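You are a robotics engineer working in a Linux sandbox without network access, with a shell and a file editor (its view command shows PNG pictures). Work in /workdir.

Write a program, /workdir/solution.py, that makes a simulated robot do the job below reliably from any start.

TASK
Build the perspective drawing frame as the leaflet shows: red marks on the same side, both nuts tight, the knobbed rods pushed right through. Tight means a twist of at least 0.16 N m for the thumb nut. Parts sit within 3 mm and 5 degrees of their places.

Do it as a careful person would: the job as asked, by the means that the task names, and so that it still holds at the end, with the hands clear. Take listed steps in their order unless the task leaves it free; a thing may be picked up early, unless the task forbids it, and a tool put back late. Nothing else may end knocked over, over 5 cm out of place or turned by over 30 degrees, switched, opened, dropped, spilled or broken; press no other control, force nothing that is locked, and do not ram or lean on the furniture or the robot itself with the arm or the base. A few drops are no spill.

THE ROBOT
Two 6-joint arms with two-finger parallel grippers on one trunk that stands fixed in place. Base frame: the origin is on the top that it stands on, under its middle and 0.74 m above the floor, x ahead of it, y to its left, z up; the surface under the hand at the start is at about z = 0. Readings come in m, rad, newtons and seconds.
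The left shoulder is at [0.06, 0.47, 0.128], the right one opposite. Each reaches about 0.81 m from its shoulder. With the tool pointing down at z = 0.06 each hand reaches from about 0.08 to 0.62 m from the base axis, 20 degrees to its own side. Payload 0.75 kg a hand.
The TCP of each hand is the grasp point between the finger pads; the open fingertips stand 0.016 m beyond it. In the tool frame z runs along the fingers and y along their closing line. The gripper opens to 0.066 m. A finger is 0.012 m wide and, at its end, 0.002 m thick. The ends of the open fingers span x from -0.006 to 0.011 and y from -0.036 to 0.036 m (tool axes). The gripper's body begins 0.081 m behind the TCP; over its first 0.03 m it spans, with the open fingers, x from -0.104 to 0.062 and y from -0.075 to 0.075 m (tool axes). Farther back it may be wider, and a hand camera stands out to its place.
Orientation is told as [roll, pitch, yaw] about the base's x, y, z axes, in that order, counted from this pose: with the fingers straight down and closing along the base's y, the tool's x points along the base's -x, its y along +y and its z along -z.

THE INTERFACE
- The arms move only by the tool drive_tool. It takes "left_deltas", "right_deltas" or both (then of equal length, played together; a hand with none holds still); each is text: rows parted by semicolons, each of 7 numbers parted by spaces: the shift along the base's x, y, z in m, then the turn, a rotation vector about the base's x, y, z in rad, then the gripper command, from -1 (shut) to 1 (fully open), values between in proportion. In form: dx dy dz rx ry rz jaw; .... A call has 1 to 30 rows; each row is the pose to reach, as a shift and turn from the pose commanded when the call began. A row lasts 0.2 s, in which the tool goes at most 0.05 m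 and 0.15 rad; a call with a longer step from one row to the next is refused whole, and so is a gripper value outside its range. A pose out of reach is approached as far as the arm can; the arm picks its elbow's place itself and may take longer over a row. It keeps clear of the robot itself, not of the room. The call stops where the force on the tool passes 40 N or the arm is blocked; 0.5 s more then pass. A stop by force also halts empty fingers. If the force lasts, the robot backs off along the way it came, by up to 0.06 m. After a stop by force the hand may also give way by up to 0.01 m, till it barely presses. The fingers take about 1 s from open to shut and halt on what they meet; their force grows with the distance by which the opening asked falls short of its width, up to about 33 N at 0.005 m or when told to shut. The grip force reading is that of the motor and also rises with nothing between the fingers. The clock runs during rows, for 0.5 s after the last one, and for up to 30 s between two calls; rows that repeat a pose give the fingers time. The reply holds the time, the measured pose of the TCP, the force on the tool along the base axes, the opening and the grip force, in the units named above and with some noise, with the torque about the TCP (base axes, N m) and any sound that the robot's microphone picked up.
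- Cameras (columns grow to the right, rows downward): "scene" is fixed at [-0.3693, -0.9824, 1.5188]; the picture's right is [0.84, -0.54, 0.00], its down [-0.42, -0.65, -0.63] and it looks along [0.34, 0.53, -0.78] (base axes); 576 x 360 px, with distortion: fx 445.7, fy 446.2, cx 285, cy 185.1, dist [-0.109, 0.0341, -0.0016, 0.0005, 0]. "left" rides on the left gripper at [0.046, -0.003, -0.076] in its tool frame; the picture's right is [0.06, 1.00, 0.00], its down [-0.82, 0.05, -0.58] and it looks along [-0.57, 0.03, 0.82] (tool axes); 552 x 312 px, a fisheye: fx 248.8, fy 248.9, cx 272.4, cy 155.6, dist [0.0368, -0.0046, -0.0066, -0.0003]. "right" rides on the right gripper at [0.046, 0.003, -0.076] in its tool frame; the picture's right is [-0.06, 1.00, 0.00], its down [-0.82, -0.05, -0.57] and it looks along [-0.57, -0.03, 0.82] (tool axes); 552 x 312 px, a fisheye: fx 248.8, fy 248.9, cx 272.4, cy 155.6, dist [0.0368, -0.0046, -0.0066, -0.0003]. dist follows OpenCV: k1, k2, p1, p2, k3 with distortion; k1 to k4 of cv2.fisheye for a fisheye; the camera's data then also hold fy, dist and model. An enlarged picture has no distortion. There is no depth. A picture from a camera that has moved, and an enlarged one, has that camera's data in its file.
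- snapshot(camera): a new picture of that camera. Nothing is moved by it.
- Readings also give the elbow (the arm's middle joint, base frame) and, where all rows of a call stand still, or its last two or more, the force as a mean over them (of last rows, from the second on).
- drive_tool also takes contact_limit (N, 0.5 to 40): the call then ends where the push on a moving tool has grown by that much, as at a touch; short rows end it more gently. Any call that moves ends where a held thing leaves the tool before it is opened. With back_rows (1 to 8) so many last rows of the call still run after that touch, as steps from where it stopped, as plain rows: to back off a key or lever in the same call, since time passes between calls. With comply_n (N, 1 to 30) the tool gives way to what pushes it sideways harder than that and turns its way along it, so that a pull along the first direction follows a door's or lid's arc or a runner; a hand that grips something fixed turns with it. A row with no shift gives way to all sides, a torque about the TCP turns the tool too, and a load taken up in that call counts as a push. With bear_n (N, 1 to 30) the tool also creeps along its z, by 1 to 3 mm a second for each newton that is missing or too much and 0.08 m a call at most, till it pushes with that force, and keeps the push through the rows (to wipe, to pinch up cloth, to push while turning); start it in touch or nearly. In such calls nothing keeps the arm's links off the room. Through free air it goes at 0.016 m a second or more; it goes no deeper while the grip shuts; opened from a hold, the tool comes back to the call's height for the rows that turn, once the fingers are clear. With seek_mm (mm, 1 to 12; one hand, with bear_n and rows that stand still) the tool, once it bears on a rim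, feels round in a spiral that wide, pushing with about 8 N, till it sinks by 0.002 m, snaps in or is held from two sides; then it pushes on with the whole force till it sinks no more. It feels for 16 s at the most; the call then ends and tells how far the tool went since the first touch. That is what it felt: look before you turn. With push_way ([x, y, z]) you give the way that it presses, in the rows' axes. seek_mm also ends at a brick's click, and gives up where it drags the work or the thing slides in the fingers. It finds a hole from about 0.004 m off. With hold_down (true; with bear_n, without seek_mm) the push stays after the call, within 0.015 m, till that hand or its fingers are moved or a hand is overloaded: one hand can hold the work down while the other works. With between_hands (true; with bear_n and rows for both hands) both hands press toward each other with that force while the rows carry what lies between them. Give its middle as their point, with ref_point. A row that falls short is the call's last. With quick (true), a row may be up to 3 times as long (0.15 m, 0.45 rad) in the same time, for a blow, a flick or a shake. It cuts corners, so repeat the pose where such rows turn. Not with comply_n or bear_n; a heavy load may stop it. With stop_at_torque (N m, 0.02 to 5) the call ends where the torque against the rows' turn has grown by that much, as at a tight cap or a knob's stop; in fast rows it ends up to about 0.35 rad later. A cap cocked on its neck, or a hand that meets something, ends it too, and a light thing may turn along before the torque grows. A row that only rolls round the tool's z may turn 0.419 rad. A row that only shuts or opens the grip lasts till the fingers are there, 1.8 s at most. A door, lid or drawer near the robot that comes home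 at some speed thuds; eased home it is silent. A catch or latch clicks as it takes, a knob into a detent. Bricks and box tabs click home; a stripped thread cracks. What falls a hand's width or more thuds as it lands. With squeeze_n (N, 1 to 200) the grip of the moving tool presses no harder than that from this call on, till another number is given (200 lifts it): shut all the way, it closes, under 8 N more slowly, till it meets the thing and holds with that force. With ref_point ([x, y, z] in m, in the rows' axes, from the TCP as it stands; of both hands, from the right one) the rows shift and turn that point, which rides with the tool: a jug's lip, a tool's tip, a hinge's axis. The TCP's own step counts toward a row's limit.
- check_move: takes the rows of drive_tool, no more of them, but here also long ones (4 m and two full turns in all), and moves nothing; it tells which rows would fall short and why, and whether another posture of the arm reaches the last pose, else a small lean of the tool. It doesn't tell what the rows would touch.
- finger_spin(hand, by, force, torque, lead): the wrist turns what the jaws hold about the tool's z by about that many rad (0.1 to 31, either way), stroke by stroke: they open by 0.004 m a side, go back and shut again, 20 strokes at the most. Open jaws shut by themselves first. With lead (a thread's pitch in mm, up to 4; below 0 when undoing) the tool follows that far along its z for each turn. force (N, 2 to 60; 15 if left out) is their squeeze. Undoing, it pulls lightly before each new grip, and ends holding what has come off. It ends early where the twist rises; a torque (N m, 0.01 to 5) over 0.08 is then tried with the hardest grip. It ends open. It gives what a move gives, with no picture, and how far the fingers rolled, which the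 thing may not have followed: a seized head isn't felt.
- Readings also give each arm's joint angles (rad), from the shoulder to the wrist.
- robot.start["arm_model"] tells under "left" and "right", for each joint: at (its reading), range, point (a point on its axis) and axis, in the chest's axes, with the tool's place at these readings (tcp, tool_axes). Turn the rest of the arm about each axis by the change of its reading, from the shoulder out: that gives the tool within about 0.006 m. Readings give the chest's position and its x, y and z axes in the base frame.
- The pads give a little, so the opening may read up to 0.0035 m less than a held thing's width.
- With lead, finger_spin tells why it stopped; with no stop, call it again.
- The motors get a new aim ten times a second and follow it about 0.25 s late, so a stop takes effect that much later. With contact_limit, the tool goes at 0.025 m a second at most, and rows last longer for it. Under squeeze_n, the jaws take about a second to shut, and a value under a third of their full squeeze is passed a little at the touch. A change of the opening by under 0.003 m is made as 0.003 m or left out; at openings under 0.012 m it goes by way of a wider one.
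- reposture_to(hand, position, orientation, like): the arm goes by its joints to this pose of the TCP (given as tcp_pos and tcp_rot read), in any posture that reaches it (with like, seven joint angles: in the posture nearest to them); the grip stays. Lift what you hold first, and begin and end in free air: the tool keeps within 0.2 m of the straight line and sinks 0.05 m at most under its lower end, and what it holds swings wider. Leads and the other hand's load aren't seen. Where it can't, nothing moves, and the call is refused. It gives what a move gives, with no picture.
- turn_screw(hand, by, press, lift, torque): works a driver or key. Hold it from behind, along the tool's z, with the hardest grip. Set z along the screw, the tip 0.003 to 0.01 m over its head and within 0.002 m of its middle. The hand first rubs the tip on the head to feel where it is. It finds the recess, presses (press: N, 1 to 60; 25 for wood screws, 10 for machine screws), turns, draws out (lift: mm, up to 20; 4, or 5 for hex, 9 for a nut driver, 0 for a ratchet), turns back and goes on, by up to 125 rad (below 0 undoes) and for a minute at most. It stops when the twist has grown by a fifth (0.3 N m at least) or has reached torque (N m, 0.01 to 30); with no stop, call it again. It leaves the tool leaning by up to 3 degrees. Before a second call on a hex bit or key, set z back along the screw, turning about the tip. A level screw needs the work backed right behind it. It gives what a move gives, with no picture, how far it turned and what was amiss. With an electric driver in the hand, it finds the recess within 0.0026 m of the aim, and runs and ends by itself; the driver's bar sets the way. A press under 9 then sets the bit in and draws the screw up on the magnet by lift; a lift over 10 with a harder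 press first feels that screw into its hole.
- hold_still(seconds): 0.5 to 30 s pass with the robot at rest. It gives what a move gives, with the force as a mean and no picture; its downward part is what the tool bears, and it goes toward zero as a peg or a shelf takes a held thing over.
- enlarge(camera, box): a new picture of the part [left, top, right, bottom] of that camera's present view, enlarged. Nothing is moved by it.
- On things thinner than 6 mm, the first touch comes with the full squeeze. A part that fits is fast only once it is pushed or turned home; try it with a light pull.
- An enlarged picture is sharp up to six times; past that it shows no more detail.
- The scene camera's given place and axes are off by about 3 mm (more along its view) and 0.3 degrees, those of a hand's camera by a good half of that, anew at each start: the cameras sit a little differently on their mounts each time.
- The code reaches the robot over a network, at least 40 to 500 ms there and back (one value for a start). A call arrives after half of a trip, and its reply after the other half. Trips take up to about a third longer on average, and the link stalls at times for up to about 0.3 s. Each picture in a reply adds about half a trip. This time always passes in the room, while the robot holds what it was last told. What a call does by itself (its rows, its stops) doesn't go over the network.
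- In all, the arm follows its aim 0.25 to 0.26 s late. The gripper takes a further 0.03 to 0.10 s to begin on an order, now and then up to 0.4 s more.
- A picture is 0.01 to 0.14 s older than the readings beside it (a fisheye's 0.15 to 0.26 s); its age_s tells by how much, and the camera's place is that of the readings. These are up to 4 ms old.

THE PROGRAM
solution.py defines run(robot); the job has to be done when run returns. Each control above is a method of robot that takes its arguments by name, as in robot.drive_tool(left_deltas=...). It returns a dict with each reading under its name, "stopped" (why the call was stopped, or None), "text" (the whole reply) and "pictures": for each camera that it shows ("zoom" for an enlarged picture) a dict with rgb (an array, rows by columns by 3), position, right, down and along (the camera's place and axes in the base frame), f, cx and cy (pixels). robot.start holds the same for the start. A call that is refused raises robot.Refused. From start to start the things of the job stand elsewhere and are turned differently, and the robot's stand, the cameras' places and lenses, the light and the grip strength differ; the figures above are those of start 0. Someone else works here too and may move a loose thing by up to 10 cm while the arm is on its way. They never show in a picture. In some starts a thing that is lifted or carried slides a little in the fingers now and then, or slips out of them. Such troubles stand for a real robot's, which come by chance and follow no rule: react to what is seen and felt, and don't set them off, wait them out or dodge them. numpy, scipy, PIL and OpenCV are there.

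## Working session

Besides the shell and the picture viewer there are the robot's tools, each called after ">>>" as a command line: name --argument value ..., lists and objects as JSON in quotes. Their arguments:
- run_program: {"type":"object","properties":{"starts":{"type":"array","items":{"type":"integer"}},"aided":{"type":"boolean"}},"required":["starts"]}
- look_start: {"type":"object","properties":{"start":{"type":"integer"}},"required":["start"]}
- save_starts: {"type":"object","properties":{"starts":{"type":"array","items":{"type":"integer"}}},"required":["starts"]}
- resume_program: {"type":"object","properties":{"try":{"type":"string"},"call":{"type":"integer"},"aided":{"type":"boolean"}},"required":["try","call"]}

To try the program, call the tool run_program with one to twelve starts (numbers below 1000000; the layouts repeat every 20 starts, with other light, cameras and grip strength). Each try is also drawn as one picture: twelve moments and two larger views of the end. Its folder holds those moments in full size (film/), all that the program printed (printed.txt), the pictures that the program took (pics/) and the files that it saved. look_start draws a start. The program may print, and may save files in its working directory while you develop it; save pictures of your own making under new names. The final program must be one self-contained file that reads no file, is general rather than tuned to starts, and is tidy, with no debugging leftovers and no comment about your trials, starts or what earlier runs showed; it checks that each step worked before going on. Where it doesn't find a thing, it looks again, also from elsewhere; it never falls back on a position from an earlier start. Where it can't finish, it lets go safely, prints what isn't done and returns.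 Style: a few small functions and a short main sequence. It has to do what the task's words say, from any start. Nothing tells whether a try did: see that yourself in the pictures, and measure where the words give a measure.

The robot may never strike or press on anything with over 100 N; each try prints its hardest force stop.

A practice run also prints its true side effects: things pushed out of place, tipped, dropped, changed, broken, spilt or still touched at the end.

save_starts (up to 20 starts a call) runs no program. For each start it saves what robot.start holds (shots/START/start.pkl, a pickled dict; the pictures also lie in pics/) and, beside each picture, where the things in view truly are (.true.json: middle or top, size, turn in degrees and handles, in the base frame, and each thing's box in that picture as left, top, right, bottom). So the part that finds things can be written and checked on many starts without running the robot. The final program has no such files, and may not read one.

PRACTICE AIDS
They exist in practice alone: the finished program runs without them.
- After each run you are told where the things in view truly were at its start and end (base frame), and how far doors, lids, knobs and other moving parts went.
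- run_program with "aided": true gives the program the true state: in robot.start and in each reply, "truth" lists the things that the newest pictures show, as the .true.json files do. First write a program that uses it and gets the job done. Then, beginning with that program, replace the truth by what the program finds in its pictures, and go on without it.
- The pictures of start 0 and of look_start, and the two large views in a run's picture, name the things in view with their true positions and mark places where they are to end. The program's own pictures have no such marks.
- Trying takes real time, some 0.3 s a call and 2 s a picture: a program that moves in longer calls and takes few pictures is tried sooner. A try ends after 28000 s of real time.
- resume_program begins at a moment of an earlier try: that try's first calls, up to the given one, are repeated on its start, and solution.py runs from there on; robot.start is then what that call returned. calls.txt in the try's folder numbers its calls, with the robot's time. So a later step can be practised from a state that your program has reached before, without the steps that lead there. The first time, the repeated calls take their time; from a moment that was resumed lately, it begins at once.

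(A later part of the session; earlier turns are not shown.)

```bash
cd /workdir && ls && wc -l src/*.py && ls runs | tail -20 && cat runs/013_start5/trace.txt | head -60
```

```text
__pycache__
dev
old
pics
runs
shots
solution.py
src
start0
v
   91 src/a_geom.py
   72 src/b_kin.py
  156 src/c_shape.py
  141 src/d_parts.py
  342 src/e_vision.py
  161 src/f_arm.py
   70 src/g_room.py
  154 src/h_world.py
  104 src/i_carry.py
  136 src/j_board.py
  230 src/k_build.py
   15 src/m_main.py
 1672 total
005_start1
006_start1
007_start1
008_start1
009_start1
010_start0
011_start100
011_start101
011_start102
011_start103
011_start104
011_start105
011_start106
011_start107
011_start108
011_start109
012_start5
013_start10
013_start11
013_start5
[1 2s]    l n5 to (319.9 148.7 290.0) miss (1.1 -0.9 -2.1)(0.4 0.2 -0.0) F(-3.6 4.7 -4.4) op 66.0  
[2 4s]    r n5 to (338.6 -94.1 290.0) miss (1.3 1.9 -2.4)(-0.3 0.2 0.0) F(-5.9 -7.9 -5.7) op 66.0  
[4 12s]    r n32 to (200.0 -420.0 290.0) miss (-4.6 -1.6 5.8)(0.8 -1.0 0.1) F(1.6 2.3 3.2) op 66.0  
[5 16s]    l n19 to (120.0 250.0 290.0) miss (-0.2 1.5 5.9)(-1.0 0.6 0.0) F(1.1 -3.4 2.6) op 66.0  
[6 16s]    fit@6 left hand 0.95x262 moved (0.3 -1.5 -2.4)(-0.1 -0.1 -0.2) 
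[7 21s]    l n15 to (200.0 100.0 290.0) miss (-5.2 -3.8 -6.3)(0.8 0.6 -0.6) F(-2.2 5.1 -3.1) op 66.0  
[8 21s]    fit@8 left hand 1.00x262 moved (0.0 0.1 0.0)(-0.0 -0.0 -0.0) 
[10 24s]    l n10 to (380.0 200.0 290.0) miss (-2.0 0.3 -0.9)(-0.1 0.1 -0.1) F(-0.1 -2.7 0.0) op 66.0  
[11 24s]    fit@11 left hand 1.00x259 moved (-0.0 0.0 0.0)(-0.0 -0.0 -0.0) 
[12 27s]    l n11 to (420.0 400.0 290.0) miss (1.0 0.3 2.1)(-0.7 -0.3 0.1) F(4.9 -1.4 2.4) op 66.0  
[13 27s]    fit@13 left hand 1.00x259 moved (0.0 0.0 -0.0)(-0.0 0.0 -0.0) 
[14 31s]    l n14 to (220.0 450.0 290.0) miss (-1.2 2.2 5.7)(-0.0 -0.8 0.2) F(1.7 -0.5 3.1) op 66.0  
[15 31s]    fit@15 left hand 1.00x259 moved (-0.0 0.0 0.0)(-0.0 -0.0 -0.0) 
[16 34s]    l n6 to (200.0 420.0 290.0) miss (-0.7 -0.2 1.4)(0.1 -0.2 -0.0) F(2.0 0.6 3.4) op 66.0  
[17 38s]    r n19 to (120.0 -250.0 290.0) miss (-0.8 1.0 -5.3)(-1.3 1.3 -0.2) F(-0.8 -3.3 -2.6) op 66.0  
[18 38s]    fit@18 right hand 1.00x257 moved (0.2 1.4 -2.1)(0.2 0.0 0.0) 
[19 42s]    r n15 to (200.0 -100.0 290.0) miss (-4.7 1.3 -3.5)(-0.1 -0.7 0.6) F(-2.6 -5.2 -3.7) op 66.0  
[20 42s]    fit@20 right hand 1.00x257 moved (-0.0 -0.1 0.0)(0.1 -0.0 0.0) 
[22 46s]    r n10 to (380.0 -200.0 290.0) miss (0.2 1.8 1.0)(0.2 -0.2 0.1) F(4.7 4.6 2.8) op 66.0  
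[23 46s]    fit@23 right hand 1.00x257 moved (-0.0 -0.1 0.0)(0.0 -0.0 0.0) 
[24 49s]    r n11 to (420.0 -400.0 290.0) miss (0.3 0.2 4.0)(0.7 -0.0 -0.2) F(4.5 0.8 3.0) op 66.0  
[25 49s]    fit@25 right hand 0.99x257 moved (-0.0 -0.1 0.0)(0.0 -0.0 0.0) 
[26 53s]    r n14 to (220.0 -450.0 290.0) miss (-2.0 -2.6 3.4)(0.2 -0.5 -0.2) F(2.4 0.4 2.2) op 66.0  
[27 53s]    fit@27 right hand 0.99x260 moved (-0.0 -0.0 0.0)(0.0 -0.0 0.0) 
[27 53s]    fit@20 board 0.95x307 moved (1.9 0.0 -4.0)(-2.0 -0.9 -0.7) 
[27 53s]    fit@6 board 0.99x79 moved (-9.1 3.2 11.2)(-0.9 -0.0 0.6) 
[27 53s]    fit@8 board 0.95x267 moved (2.2 0.7 -8.1)(0.7 -0.6 0.4) 
[27 53s]    fit@9 board 0.96x242 moved (0.0 -0.0 -0.1)(-0.1 -0.2 -0.0) 
[27 53s]    fit@11 board 0.97x320 moved (2.6 5.0 -3.5)(0.0 -0.9 -0.3) 
[27 53s]    fit@18 board 0.91x71 moved (2.1 -1.2 -0.4)(-0.1 0.0 -0.0) 
[27 53s]    fit@21 board 0.92x244 moved (-0.2 -0.2 -0.2)(-0.1 -0.0 0.0) 
[27 53s]    fit@23 board 0.95x315 moved (-1.6 0.8 1.3)(-0.0 0.4 -0.1) 
[27 53s]    fit@27 board 0.00x0 moved (0.0 0.0 0.0)(0.0 0.0 0.0) REJECTED
[27 53s] search -> board (372.6 6.6 22.2) yaw -90.4 z (-0.0 0.0 1.0)
[27 53s]    fit@15 stand 0.90x101 moved (-0.0 0.2 0.4)(-0.0 -0.0 -0.0) 
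[27 53s]    fit@6 stand 0.93x100 moved (1.1 -0.1 0.7)(0.1 -0.1 -0.0) 
[27 53s]    fit@8 stand 0.95x100 moved (-0.4 -0.5 0.1)(0.0 -0.0 0.0) 
[27 53s]    fit@9 stand 0.82x65 moved (0.0 -0.1 -0.0)(-0.0 -0.0 -0.0) 
[27 53s]    fit@11 stand 0.84x148 moved (0.3 0.1 -0.0)(-0.0 -0.0 0.0) 
[27 53s]    fit@13 stand 0.75x139 moved (0.4 0.6 0.2)(-0.0 -0.0 0.0) 
[27 53s]    fit@20 stand 1.00x14 moved (0.4 -0.5 -0.6)(-0.1 0.0 -0.0) 
[27 53s]    fit@21 stand 0.88x11 moved (0.0 -0.1 -0.1)(-0.0 0.0 -0.0) 
[27 53s]    fit@27 stand 0.00x0 moved (0.0 0.0 0.0)(0.0 0.0 0.0) REJECTED
[27 53s] search -> stand (306.5 301.1 15.2) yaw -97.3 z (-0.0 -0.0 1.0)
[27 53s]    fit@25 rest 0.96x276 moved (-0.0 0.0 -0.0)(-0.0 0.0 -0.0) 
[27 53s]    fit@9 rest 0.64x10 moved (0.1 0.3 -0.4)(0.0 0.0 0.0) REJECTED
[27 53s]    fit@18 rest 0.89x93 moved (-0.7 0.8 -0.2)(0.0 0.0 0.0) 
[27 53s]    fit@20 rest 0.86x84 moved (-0.2 -0.1 0.1)(-0.0 -0.0 0.0) 
[27 53s]    fit@21 rest 0.91x90 moved (0.1 -0.0 0.0)(-0.0 -0.0 0.0) 
[27 53s]    fit@23 rest 0.96x178 moved (1.6 -0.2 -0.2)(0.1 -0.2 0.0) 
[27 53s]    fit@27 rest 0.83x109 moved (-0.2 -0.1 -0.4)(-0.0 0.1 0.0) 
[27 53s] search -> rest (353.4 -318.3 8.3) yaw -97.5 z (-0.0 0.0 1.0)
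[27 53s]    fit@18 rail 0.95x276 moved (-0.0 -0.0 0.6)(0.1 -0.0 0.0) 
[27 53s]    fit@8 rail 0.96x23 moved (-0.4 0.1 -0.2)(0.0 0.0 -0.0) 
[27 53s]    fit@20 rail 0.81x176 moved (-0.9 -0.1 0.8)(0.0 -0.1 0.0) 
[27 53s]    fit@27 rail 0.79x180 moved (-2.3 0.8 -0.1)(-0.1 0.2 -0.0) 
[27 53s] search -> rail (172.5 -269.5 8.0) yaw -74.1 z (0.0 -0.0 1.0)
[27 53s] search -> leaflet NOT FOUND
[27 53s]    fit@23 nut 1.00x28 moved (0.0 0.0 -0.1)(-0.0 0.0 -0.0) 
[27 53s]    fit@8 nut 0.71x8 moved (-0.3 -0.0 -0.2)(0.0 0.0 -0.0) 
```

```bash
cd /workdir && cat src/a_geom.py src/b_kin.py src/c_shape.py src/d_parts.py
```

```text
import collections
import functools
import itertools
import math

import cv2
import numpy as np
from scipy.linalg import block_diag
from scipy.spatial import ConvexHull
from scipy.spatial.transform import Rotation

MM = 0.001
DEG = math.pi / 180
X, Y, Z = np.eye(3)


# ---------------------------------------------------------------- geometry

def unit(v):
    v = np.asarray(v, float)
    return v / (np.linalg.norm(v, axis=-1, keepdims=True) + 1e-12)


def norm(v):
    return float(np.linalg.norm(v))


def rot(v):
    return cv2.Rodrigues(np.asarray(v, float))[0]


def rotvec(R):
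    return Rotation.from_matrix(R).as_rotvec()


def pose(R=None, p=(0, 0, 0)):
    T = np.eye(4)
    if R is not None:
        T[:3, :3] = R
    T[:3, 3] = p
    return T


def shift(p):
    return pose(None, p)


def turn(v):
    return pose(rot(v))


def twist(d):
    return pose(rot(d[3:]), d[:3])


def inv(T):
    return pose(T[:3, :3].T, -T[:3, :3].T @ T[:3, 3])


def apply(T, P):
    return np.asarray(P, float) @ T[:3, :3].T + T[:3, 3]


def wrap(a):
    return (a + math.pi) % (2 * math.pi) - math.pi


def yaw_of(T):
    return math.atan2(T[1, 0], T[0, 0])


def flat(x, y, yaw, z=0.0):
    return pose(rot(Z * yaw), (x, y, z))


def angle(a, b):
    return math.atan2(norm(np.cross(a, b)), float(np.dot(a, b)))


def swing(a, b):
    """The shortest turn that takes direction a to direction b."""
    return rot(unit(np.cross(a, b)) * angle(a, b))


def gap(A, B):
    """Shift and rotation vector, in base axes, that take pose A to pose B."""
    return np.r_[B[:3, 3] - A[:3, 3], rotvec(B[:3, :3] @ A[:3, :3].T)]


def moved(A, d):
    return pose(rot(d[3:]) @ A[:3, :3], A[:3, 3] + d[:3])


# ---------------------------------------------------------------- the arms' geometry

DOWN = np.diag([-1.0, 1.0, -1.0])
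SIDE = {"left": -1, "right": 1}
UPPER_ARM, ELBOW_BEND, FOREARM, HAND_LENGTH = 0.30594, 0.19740, 0.300, 0.1997
JOINT_LOW = np.array([-1.2, -1.4, 0.4, -2.6, 0.1, -3.054])
JOINT_HIGH = np.array([2.2, 1.222, 2.9, 2.6, 2.199, 3.054])
LENS = np.array([0.046, 0.0, -0.076])


def shoulder(side):
    return np.array([0.06, -0.47 * SIDE[side], 0.128])


def arm_frames(side, q):
    """Tool pose, and a point and the axis of each joint, for six joint angles."""
    s = SIDE[side]
    R1 = rot(Z * s * q[0])
    elbow = shoulder(side) + R1 @ rot(Y * (q[1] + ELBOW_BEND)) @ Z * UPPER_ARM
    R3 = R1 @ rot(Y * (q[1] + q[2]))
    wrist = elbow + R3[:, 2] * FOREARM
    R4 = R3 @ rot(Z * s * q[3])
    R6 = R4 @ rot(Y * q[4]) @ rot(Z * s * q[5])
    points = np.array([shoulder(side), shoulder(side), elbow, wrist, wrist, wrist])
    axes = np.array([Z * s, R1[:, 1], R1[:, 1], R3[:, 2] * s, R4[:, 1], R6[:, 2] * s])
    return pose(R6, wrist + R6[:, 2] * HAND_LENGTH), points, axes


def jacobian(side, q):
    T, points, axes = arm_frames(side, q)
    return np.vstack([np.cross(axes, T[:3, 3] - points).T, axes.T])


def joint_angles(side, T):
    """Joint angles (..., 6) for tool poses (..., 4, 4), with the wrist bent downward; NaN out of reach."""
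    s = SIDE[side]
    w = T[..., :3, 3] - T[..., :3, 2] * HAND_LENGTH - shoulder(side)
    heading, far = np.arctan2(w[..., 1], w[..., 0]), np.linalg.norm(w, axis=-1)
    with np.errstate(invalid="ignore"):
        lift = np.arccos((UPPER_ARM ** 2 + far ** 2 - FOREARM ** 2) / (2 * UPPER_ARM * far))
        fold = np.arccos((far ** 2 - UPPER_ARM ** 2 - FOREARM ** 2) / (2 * UPPER_ARM * FOREARM))
    upper = np.arccos(w[..., 2] / far) - lift
    ch, sh, cf, sf = np.cos(heading), np.sin(heading), np.cos(upper + fold), np.sin(upper + fold)
    back = np.stack([ch * cf, sh * cf, -sf, -sh, ch, 0 * ch, ch * sf, sh * sf, cf], -1)
    M = back.reshape(*ch.shape, 3, 3) @ T[..., :3, :3]
    roll, spin = np.arctan2(M[..., 1, 2], M[..., 0, 2]), np.arctan2(M[..., 2, 1], -M[..., 2, 0])
    pitch = np.arccos(np.clip(M[..., 2, 2], -1, 1))
    return np.stack([s * heading, upper - ELBOW_BEND, fold + ELBOW_BEND, s * roll, pitch, s * spin], -1)


def leeway(q):
    """How far each joint is from its limits, and the wrist from standing right over the shoulder."""
    out = UPPER_ARM * np.sin(q[..., 1:2] + ELBOW_BEND) + FOREARM * np.sin(q[..., 1:2] + q[..., 2:3])
    return np.nan_to_num(np.concatenate([np.minimum(q - JOINT_LOW, JOINT_HIGH - q), 5 * (out - 0.06)], -1), nan=-1)


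def within_limits(q, margin):
    return leeway(q).min(-1) > margin


def read_pose(reply, side):
    return pose(Rotation.from_euler("xyz", reply[side + "_tcp_rot"]).as_matrix() @ DOWN, reply[side + "_tcp_pos"])


def read_joints(reply, side):
    """The six joint readings, refined by the reading of the tool's pose."""
    q = np.delete(np.array(reply[side + "_joint angles"], float), 2)
    trust = np.array([4, 4, 4, 0.4, 0.4, 0.4])
    J = jacobian(side, q) * trust[:, None]
    return q + np.linalg.solve(J.T @ J + np.eye(6), J.T @ (trust * gap(arm_frames(side, q)[0], read_pose(reply, side))))


# ---------------------------------------------------------------- shapes

class Shape:
    """Edges and solids of a rigid part, built from measures in millimetres."""

    def __init__(self):
        self.lines, self.tubes, self.solids, self.corners, self.skin = [], [], [], [], np.zeros((0, 3))

    def solid(self, points):
        points = np.array(points, float) * MM
        hull = ConvexHull(points)
        self.corners.append(points)
        self.solids.append(np.unique(hull.equations.round(7), axis=0))
        ribs = points[np.unique(np.sort(hull.simplices[:, [0, 1, 1, 2, 2, 0]].reshape(-1, 2)), axis=0)]
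        skin = np.vstack([points] + [np.linspace(a, b, int(norm(b - a) / 0.006) + 2) for a, b in ribs])
        self.skin = np.vstack([self.skin, skin[np.unique(np.round(skin / 0.004), axis=0, return_index=True)[1]]])
        return self

    def add(self, other, T):
        """Take in another shape that stands at this pose."""
        R = T[:3, :3]
        self.lines += [np.r_[apply(T, l[:6].reshape(2, 3)).ravel(), (l[6:].reshape(3, 3) @ R.T).ravel()] for l in other.lines]
        self.tubes += [np.r_[apply(T, t[:6].reshape(2, 3)).ravel(), t[6:]] for t in other.tubes]
        self.corners += [apply(T, points) for points in other.corners]
        self.solids += [planes @ inv(T) for planes in other.solids]
        self.skin = np.vstack([self.skin, apply(T, other.skin)])
        return self

    def line(self, a, b, face, other=None, dark=(0, 0, 0)):
        """An edge between two faces; dark points to the side of a hole."""
        other = face if other is None else other
        self.lines.append(np.r_[np.multiply(a, MM), np.multiply(b, MM), face, other, dark])
        return self

    def block(self, lo, hi):
        return self.solid(list(itertools.product(*zip(lo, hi))))

    def box(self, lo, hi, skip=lambda mid: False):
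        self.block(lo, hi)
        for k, (s, t) in itertools.product(range(3), itertools.product((0, 1), repeat=2)):
            i, j = (k + 1) % 3, (k + 2) % 3
            a, b = np.array(lo, float), np.array(hi, float)
            a[i] = b[i] = (lo, hi)[s][i]
            a[j] = b[j] = (lo, hi)[t][j]
            if not skip((a + b) / 2):
                self.line(a, b, np.eye(3)[i] * (2 * s - 1), np.eye(3)[j] * (2 * t - 1))
        return self

    def outline(self, points, face, hole=False, walls=False):
        points = np.array(points, float)
        mid = points.mean(0)
        for a, b in zip(points, np.roll(points, -1, 0)):
            inward = unit(np.cross(face, b - a))
            inward *= np.sign(inward @ (mid - a))
            self.line(a, b, face, -inward if walls else None, inward * hole)
        return self

    def slot(self, x, y, z, wide, deep):
        corners = [(x + i * wide / 2, y + j * deep / 2, z) for i, j in ((-1, -1), (1, -1), (1, 1), (-1, 1))]
        return self.outline(corners, Z, hole=True)

    def ring(self, mid, face, radius, hole=False, walls=False):
        return self.outline(circle(mid, face, radius, 16, 1.013), face, hole, walls)

    def tube(self, a, b, ra, rb=None):
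        rb = ra if rb is None else rb
        axis = unit(np.subtract(b, a))
        self.tubes.append(np.r_[a, b, ra, rb] * MM)
        return self.solid(np.vstack([circle(a, axis, ra, 10), circle(b, axis, rb, 10)]))

    def edges(self, eye):
        """The lines that face a camera at eye, with the outlines of round bodies."""
        found = list(self.lines)
        for tube in self.tubes:
            a, b, ra, rb = tube[:3], tube[3:6], tube[6], tube[7]
            axis = unit(b - a)
            off = eye - a - axis * ((eye - a) @ axis)
            c = (ra + (rb - ra) * ((eye - a) @ axis) / norm(b - a)) / max(norm(off), 1e-6)
            if abs(c) < 0.8:
                for side in (-1, 1):
                    n = unit(off) * c + side * math.sqrt(1 - c * c) * unit(np.cross(axis, off))
                    look = unit(eye - a)
                    found.append(np.r_[a + n * ra, b + n * rb, look, look, 0, 0, 0])
        found = np.array(found).reshape(-1, 15)
        look = unit(eye - (found[:, :3] + found[:, 3:6]) / 2)
        facing = np.maximum((found[:, 6:9] * look).sum(1), (found[:, 9:12] * look).sum(1))
        return found[facing > 0.12]

    def hides(self, eye, points, margin):
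        """Which of the points lie behind this shape, seen from eye."""
        hidden = np.zeros(len(points), bool)
        rays = points - eye
        for planes in self.solids:
            start = planes[:, :3] @ eye + planes[:, 3] - margin
            if start.max() < 0:
                continue
            rate = rays @ planes[:, :3].T
            rate[np.abs(rate) < 1e-12] = 1e-12
            t = -start / rate
            enter = np.where(rate < 0, t, 0).max(1)
            leave = np.where(rate > 0, t, 1).min(1)
            hidden |= np.maximum(enter, 0) < np.minimum(leave, 1)
        return hidden

    def bounds(self):
        return np.array([[f(points, 0) for points in self.corners] for f in (np.min, np.max)])

    def distance(self, points, cap):
        """About how far the nearest of the points is from the solids, up to cap; below zero inside."""
        lo, hi = self.bounds[0] - cap, self.bounds[1] + cap
        points = points[((points > lo.min(0)) & (points < hi.max(0))).all(1)]
        if len(points):
            for k in np.flatnonzero(((lo < points.max(0)) & (hi > points.min(0))).all(1)):
                cap = min(cap, (self.solids[k][:, :3] @ points.T + self.solids[k][:, 3:]).max(0).min())
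        return cap

    def apart(self, other, T, cap):
        """About how far this shape is from another that stands at this pose."""
        return other.distance(apply(inv(T), self.skin), self.distance(apply(T, other.skin), cap))


def circle(mid, axis, radius, count, grow=1.0):
    u = unit(np.cross(axis, X if abs(axis[0]) < 0.9 else Y))
    v = np.cross(axis, u)
    t = np.arange(count)[:, None] * 2 * math.pi / count
    return np.asarray(mid, float) + radius * grow * (np.cos(t) * u + np.sin(t) * v)


class Body:
    """Something with a pose, in the world or riding on a parent."""

    jitter = np.zeros((6, 6))

    def __init__(self, name, shape=None, T=None, parent=None):
        self.name, self.shape, self.parent = name, shape, parent
        self.T = np.eye(4) if T is None else T

    @property
    def world(self):
        return self.T if self.parent is None else self.parent.world @ self.T

    def chain(self):
        return [self] + (self.parent.chain() if self.parent else [])

    def attach(self, parent):
        self.T = self.world if parent is None else inv(parent.world) @ self.world
        self.parent = parent

    def rates(self):
        return np.eye(6)

    def correct(self, change):
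        self.T = self.T @ twist(change)


# ---------------------------------------------------------------- the parts (millimetres)

def board_shape():
    shape = Shape().box((-120, -100, 8), (120, 100, 25), lambda m: m[1] == 100 and m[2] > 20 or (m[2], m[1]) == (25, 0))
    shape.box((-120, 40, 25), (120, 100, 37), lambda m: m[2] == 25 and m[1] != 40)
    for s in (-1, 1):
        shape.line((120 * s, -100, 25), (120 * s, 40, 25), Z, X * s).slot(91 * s, 65, 37, 14, 18)
    for x in (-40, 0, 40):
        shape.ring((x, 75, 37), Z, 4.2, hole=True)
    return shape.slot(0, -75, 25, 14.4, 10.4)


def stand_shape():
    return Shape().box((-100, -60, 0), (100, 60, 30), lambda m: m[2] == 0).slot(60, 35, 30, 14.4, 10.4)


def rest_shape():
    shape = Shape().box((-85, -45, 0), (85, 45, 5), lambda m: m[2] < 5)
    for s in (-1, 1):
        shape.box((75 * s - 5, -45, 5), (75 * s + 5, 45, 23.5), lambda m: m[2] == 5)
    return shape


def upright_shape():
    shape = Shape().box((-11, -13, 0), (11, 13, 120)).box((-6.6, -8.6, -24), (6.6, 8.6, 0), lambda m: m[2] == 0)
    for s, z in itertools.product((-1, 1), (40, 80)):
        shape.ring((11 * s, 0, z), X * s, 6)
    return shape.tube((0, 0, 120), (0, 0, 143), 3).ring((0, 0, 144.5), Z, 2.6)


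def rod_shape():
    shape = Shape().tube((0, 0, 5), (0, 0, 153), 2.5)
    return shape.tube((0, 0, 0), (0, 0, 5), 0.8, 2.5).tube((0, 0, 153), (0, 0, 158), 2.5, 0.8)


def rail_shape():
    shape = Shape().box((-108, -17, 0), (108, 17, 16))
    for x, y, r in ((-91, -4, 3.3), (91, -4, 3.3), (-40, 6, 2.8), (0, 6, 2.8), (40, 6, 2.8)):
        shape.ring((x, y, 16), Z, r, hole=True)
    return shape.outline([(-30, -17, 16), (30, -17, 16), (30, -9, 16), (-30, -9, 16)], Z)


def nut_shape():
    shape = Shape().tube((0, 0, 6), (0, 0, 17), 11.8).tube((0, 0, 0), (0, 0, 6), 7)
    return shape.ring((0, 0, 17), Z, 11.7).ring((0, 0, 17), Z, 3.2, hole=True)


def knobbed_shape():
    shape = Shape().tube((0, 0, 5), (0, 0, 212), 2.5).tube((0, 0, 0), (0, 0, 5), 0.8, 2.5)
    return shape.tube((0, 0, 212), (0, 0, 230), 7.5).ring((0, 0, 212), -Z, 7.5, walls=True).ring((0, 0, 230), Z, 7.5, walls=True)


def post_shape():
    shape = Shape().box((-11, -8, 0), (11, 8, 47)).box((-6.9, -4.9, -14), (6.9, 4.9, 0), lambda m: m[2] == 0)
    return shape.slot(0, 0, 47, 12.6, 5.8)


def peep_shape():
    shape = Shape().box((-6, -2.5, 0), (6, 2.5, 24), lambda m: m[2] == 24)
    shape.solid(np.vstack([circle((0, y, 40), Y, 18, 16) for y in (-2.5, 2.5)]))
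    for s in (-1, 1):
        shape.ring((0, 2.5 * s, 40), Y * s, 18, walls=True)
    return shape


def leaflet_shape():
    corners = [(x, y, z) for x in (-210, 210) for y, z in ((-96, 0), (0, 265), (96, 0))]
    return Shape().solid(corners).outline([corners[k] for k in (0, 1, 4, 3)], unit((0, -265, 96)))


def robot_shape():
    shape = Shape().tube((0, 0, 0), (0, 0, 80), 53).tube((0, 0, 80), (0, 0, 135), 36).tube((0, 0, 135), (0, 0, 600), 22)
    for side in SIDE:
        foot = shoulder(side) / MM * (1, 1, 0)
        shape.tube(foot, foot + Z * 25, 125).tube(foot, foot + Z * 160, 75)
    return shape


@functools.cache
def hand_shape(opening_mm):
    """The gripper's body, camera and fingers, with the fingertips' outlines as the camera sees them."""
    shape = Shape().block((-34, -75, -114), (36, 75, -81)).block((-104, -28, -155), (0, 28, -90))
    shape.block((25, -24, -105), (64, 24, -62)).block((-42, -42, -225), (42, 42, -110))
    rings = ((16.1, -1.1, 8.9, -0.1, 1.5), (-25, -16, 16.8, 4, 20.3), (-81, -30, 26, 9, 42))
    for s in (-1, 1):
        tip, mid, root = ([(x, s * (opening_mm / 2 + y), z) for x in (x0, x1) for y in (y0, y1)] for z, x0, x1, y0, y1 in rings)
        shape.solid(tip + mid).solid(mid + root)
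        shape.line(tip[2], tip[0], -Z, dark=Y * s).line(tip[0], mid[0], -Z, dark=Y * s).line(tip[3], mid[3], -Z, dark=-X)
    return shape


Hold = collections.namedtuple("Hold", "pose width cost")
Kind = collections.namedtuple("Kind", "shape twins rests holds")


def at(x, y, z):
    return shift(np.array([x, y, z]) * MM)


def spins(count):
    return [turn(Z * k * 2 * math.pi / count) for k in range(count)]


def lying(height, spin=0):
    return at(0, 0, height) @ turn(Y * 90 * DEG) @ turn(Z * spin * DEG)


def holds(places, widths, tilts, pad=np.eye(4)):
    """Ways to grip a part from above at a point of the pads. The widths go evenly round it; a tilt brings the camera nearer to its foot."""
    return [Hold(at(*place) @ spin @ turn(-Y * tilt * DEG) @ pose(DOWN) @ inv(pad), width * MM, cost + tilt_cost)
            for place, cost in places.items() for spin, width in zip(spins(len(widths)), widths) if width
            for tilt, tilt_cost in tilts.items()]


TILTS = {0: 0, 8: 0.1, 16: 0.5, 24: 1.5, 32: 3, -8: 1, 45: 5, 60: 7, -60: 8}
KINDS = {
    "board": Kind(board_shape(), spins(1), [np.eye(4)], []),
    "leaflet": Kind(leaflet_shape(), spins(1), [np.eye(4)], []),
    "stand": Kind(stand_shape(), spins(1), [np.eye(4)], []),
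    "rest": Kind(rest_shape(), spins(1), [np.eye(4)], []),
    "upright": Kind(upright_shape(), spins(2), [lying(11), lying(13, 90)],
                    holds({(0, 0, 97): 0, (0, 0, 70): 0.5}, [26, 22] * 2, TILTS)),
    "rod": Kind(rod_shape(), spins(16), [lying(2.5)], holds({(0, 0, 135): 0, (0, 0, 110): 0.5}, [5] * 16, TILTS)),
    "rail": Kind(rail_shape(), spins(1), [np.eye(4)],
                 holds({(x, 0, 21): abs(x) / 60 for x in range(-66, 67, 22)}, [34, 0] * 2, {0: 0, 12: 1, -12: 1})),
    "nut": Kind(nut_shape(), spins(16), [np.eye(4)], holds({(0, 0, 22): 0}, [24] * 16, {0: 0, 15: 1, 30: 2})),
    "knobbed rod": Kind(knobbed_shape(), spins(4), [lying(5)],
                        holds({(0, 0, 222.5): 0}, [15] * 4, {-38: 0.5, -45: 0, -53: 0.3, -60: 1}, at(3.5, 0, 10))
                        + holds({(0, 0, 150): 0, (0, 0, 180): 0}, [5] * 4, {-70: 0, -80: 0.5, -90: 1}, at(3, 0, 8))),
    "post": Kind(post_shape(), spins(2), [at(0, 0, 14), lying(11), lying(8, 90)],
                 holds({(0, 0, 33): 0}, [16, 22] * 2, TILTS, at(2, 0, 7))),
    "peep sight": Kind(peep_shape(), spins(2), [lying(2.5, 90)], holds({(0, 0, 50): 0}, [5, 0] * 2, {**TILTS, 0: 1.5, 8: 1})
                       + holds({(0, 0, 46): 4}, [0, 36] * 2, TILTS)),
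}
STOCK = {
    "stand": [("upright", at(x, 35, 30)) for x in (-70, -5)] + [("rod", at(x, -35, 6)) for x in (-75, -30, 15)]
    + [("peep sight", at(65, -35, 14))],
    "rest": [("knobbed rod", at(-112, y, 0) @ lying(20.5)) for y in (-25, 25)],
}
```

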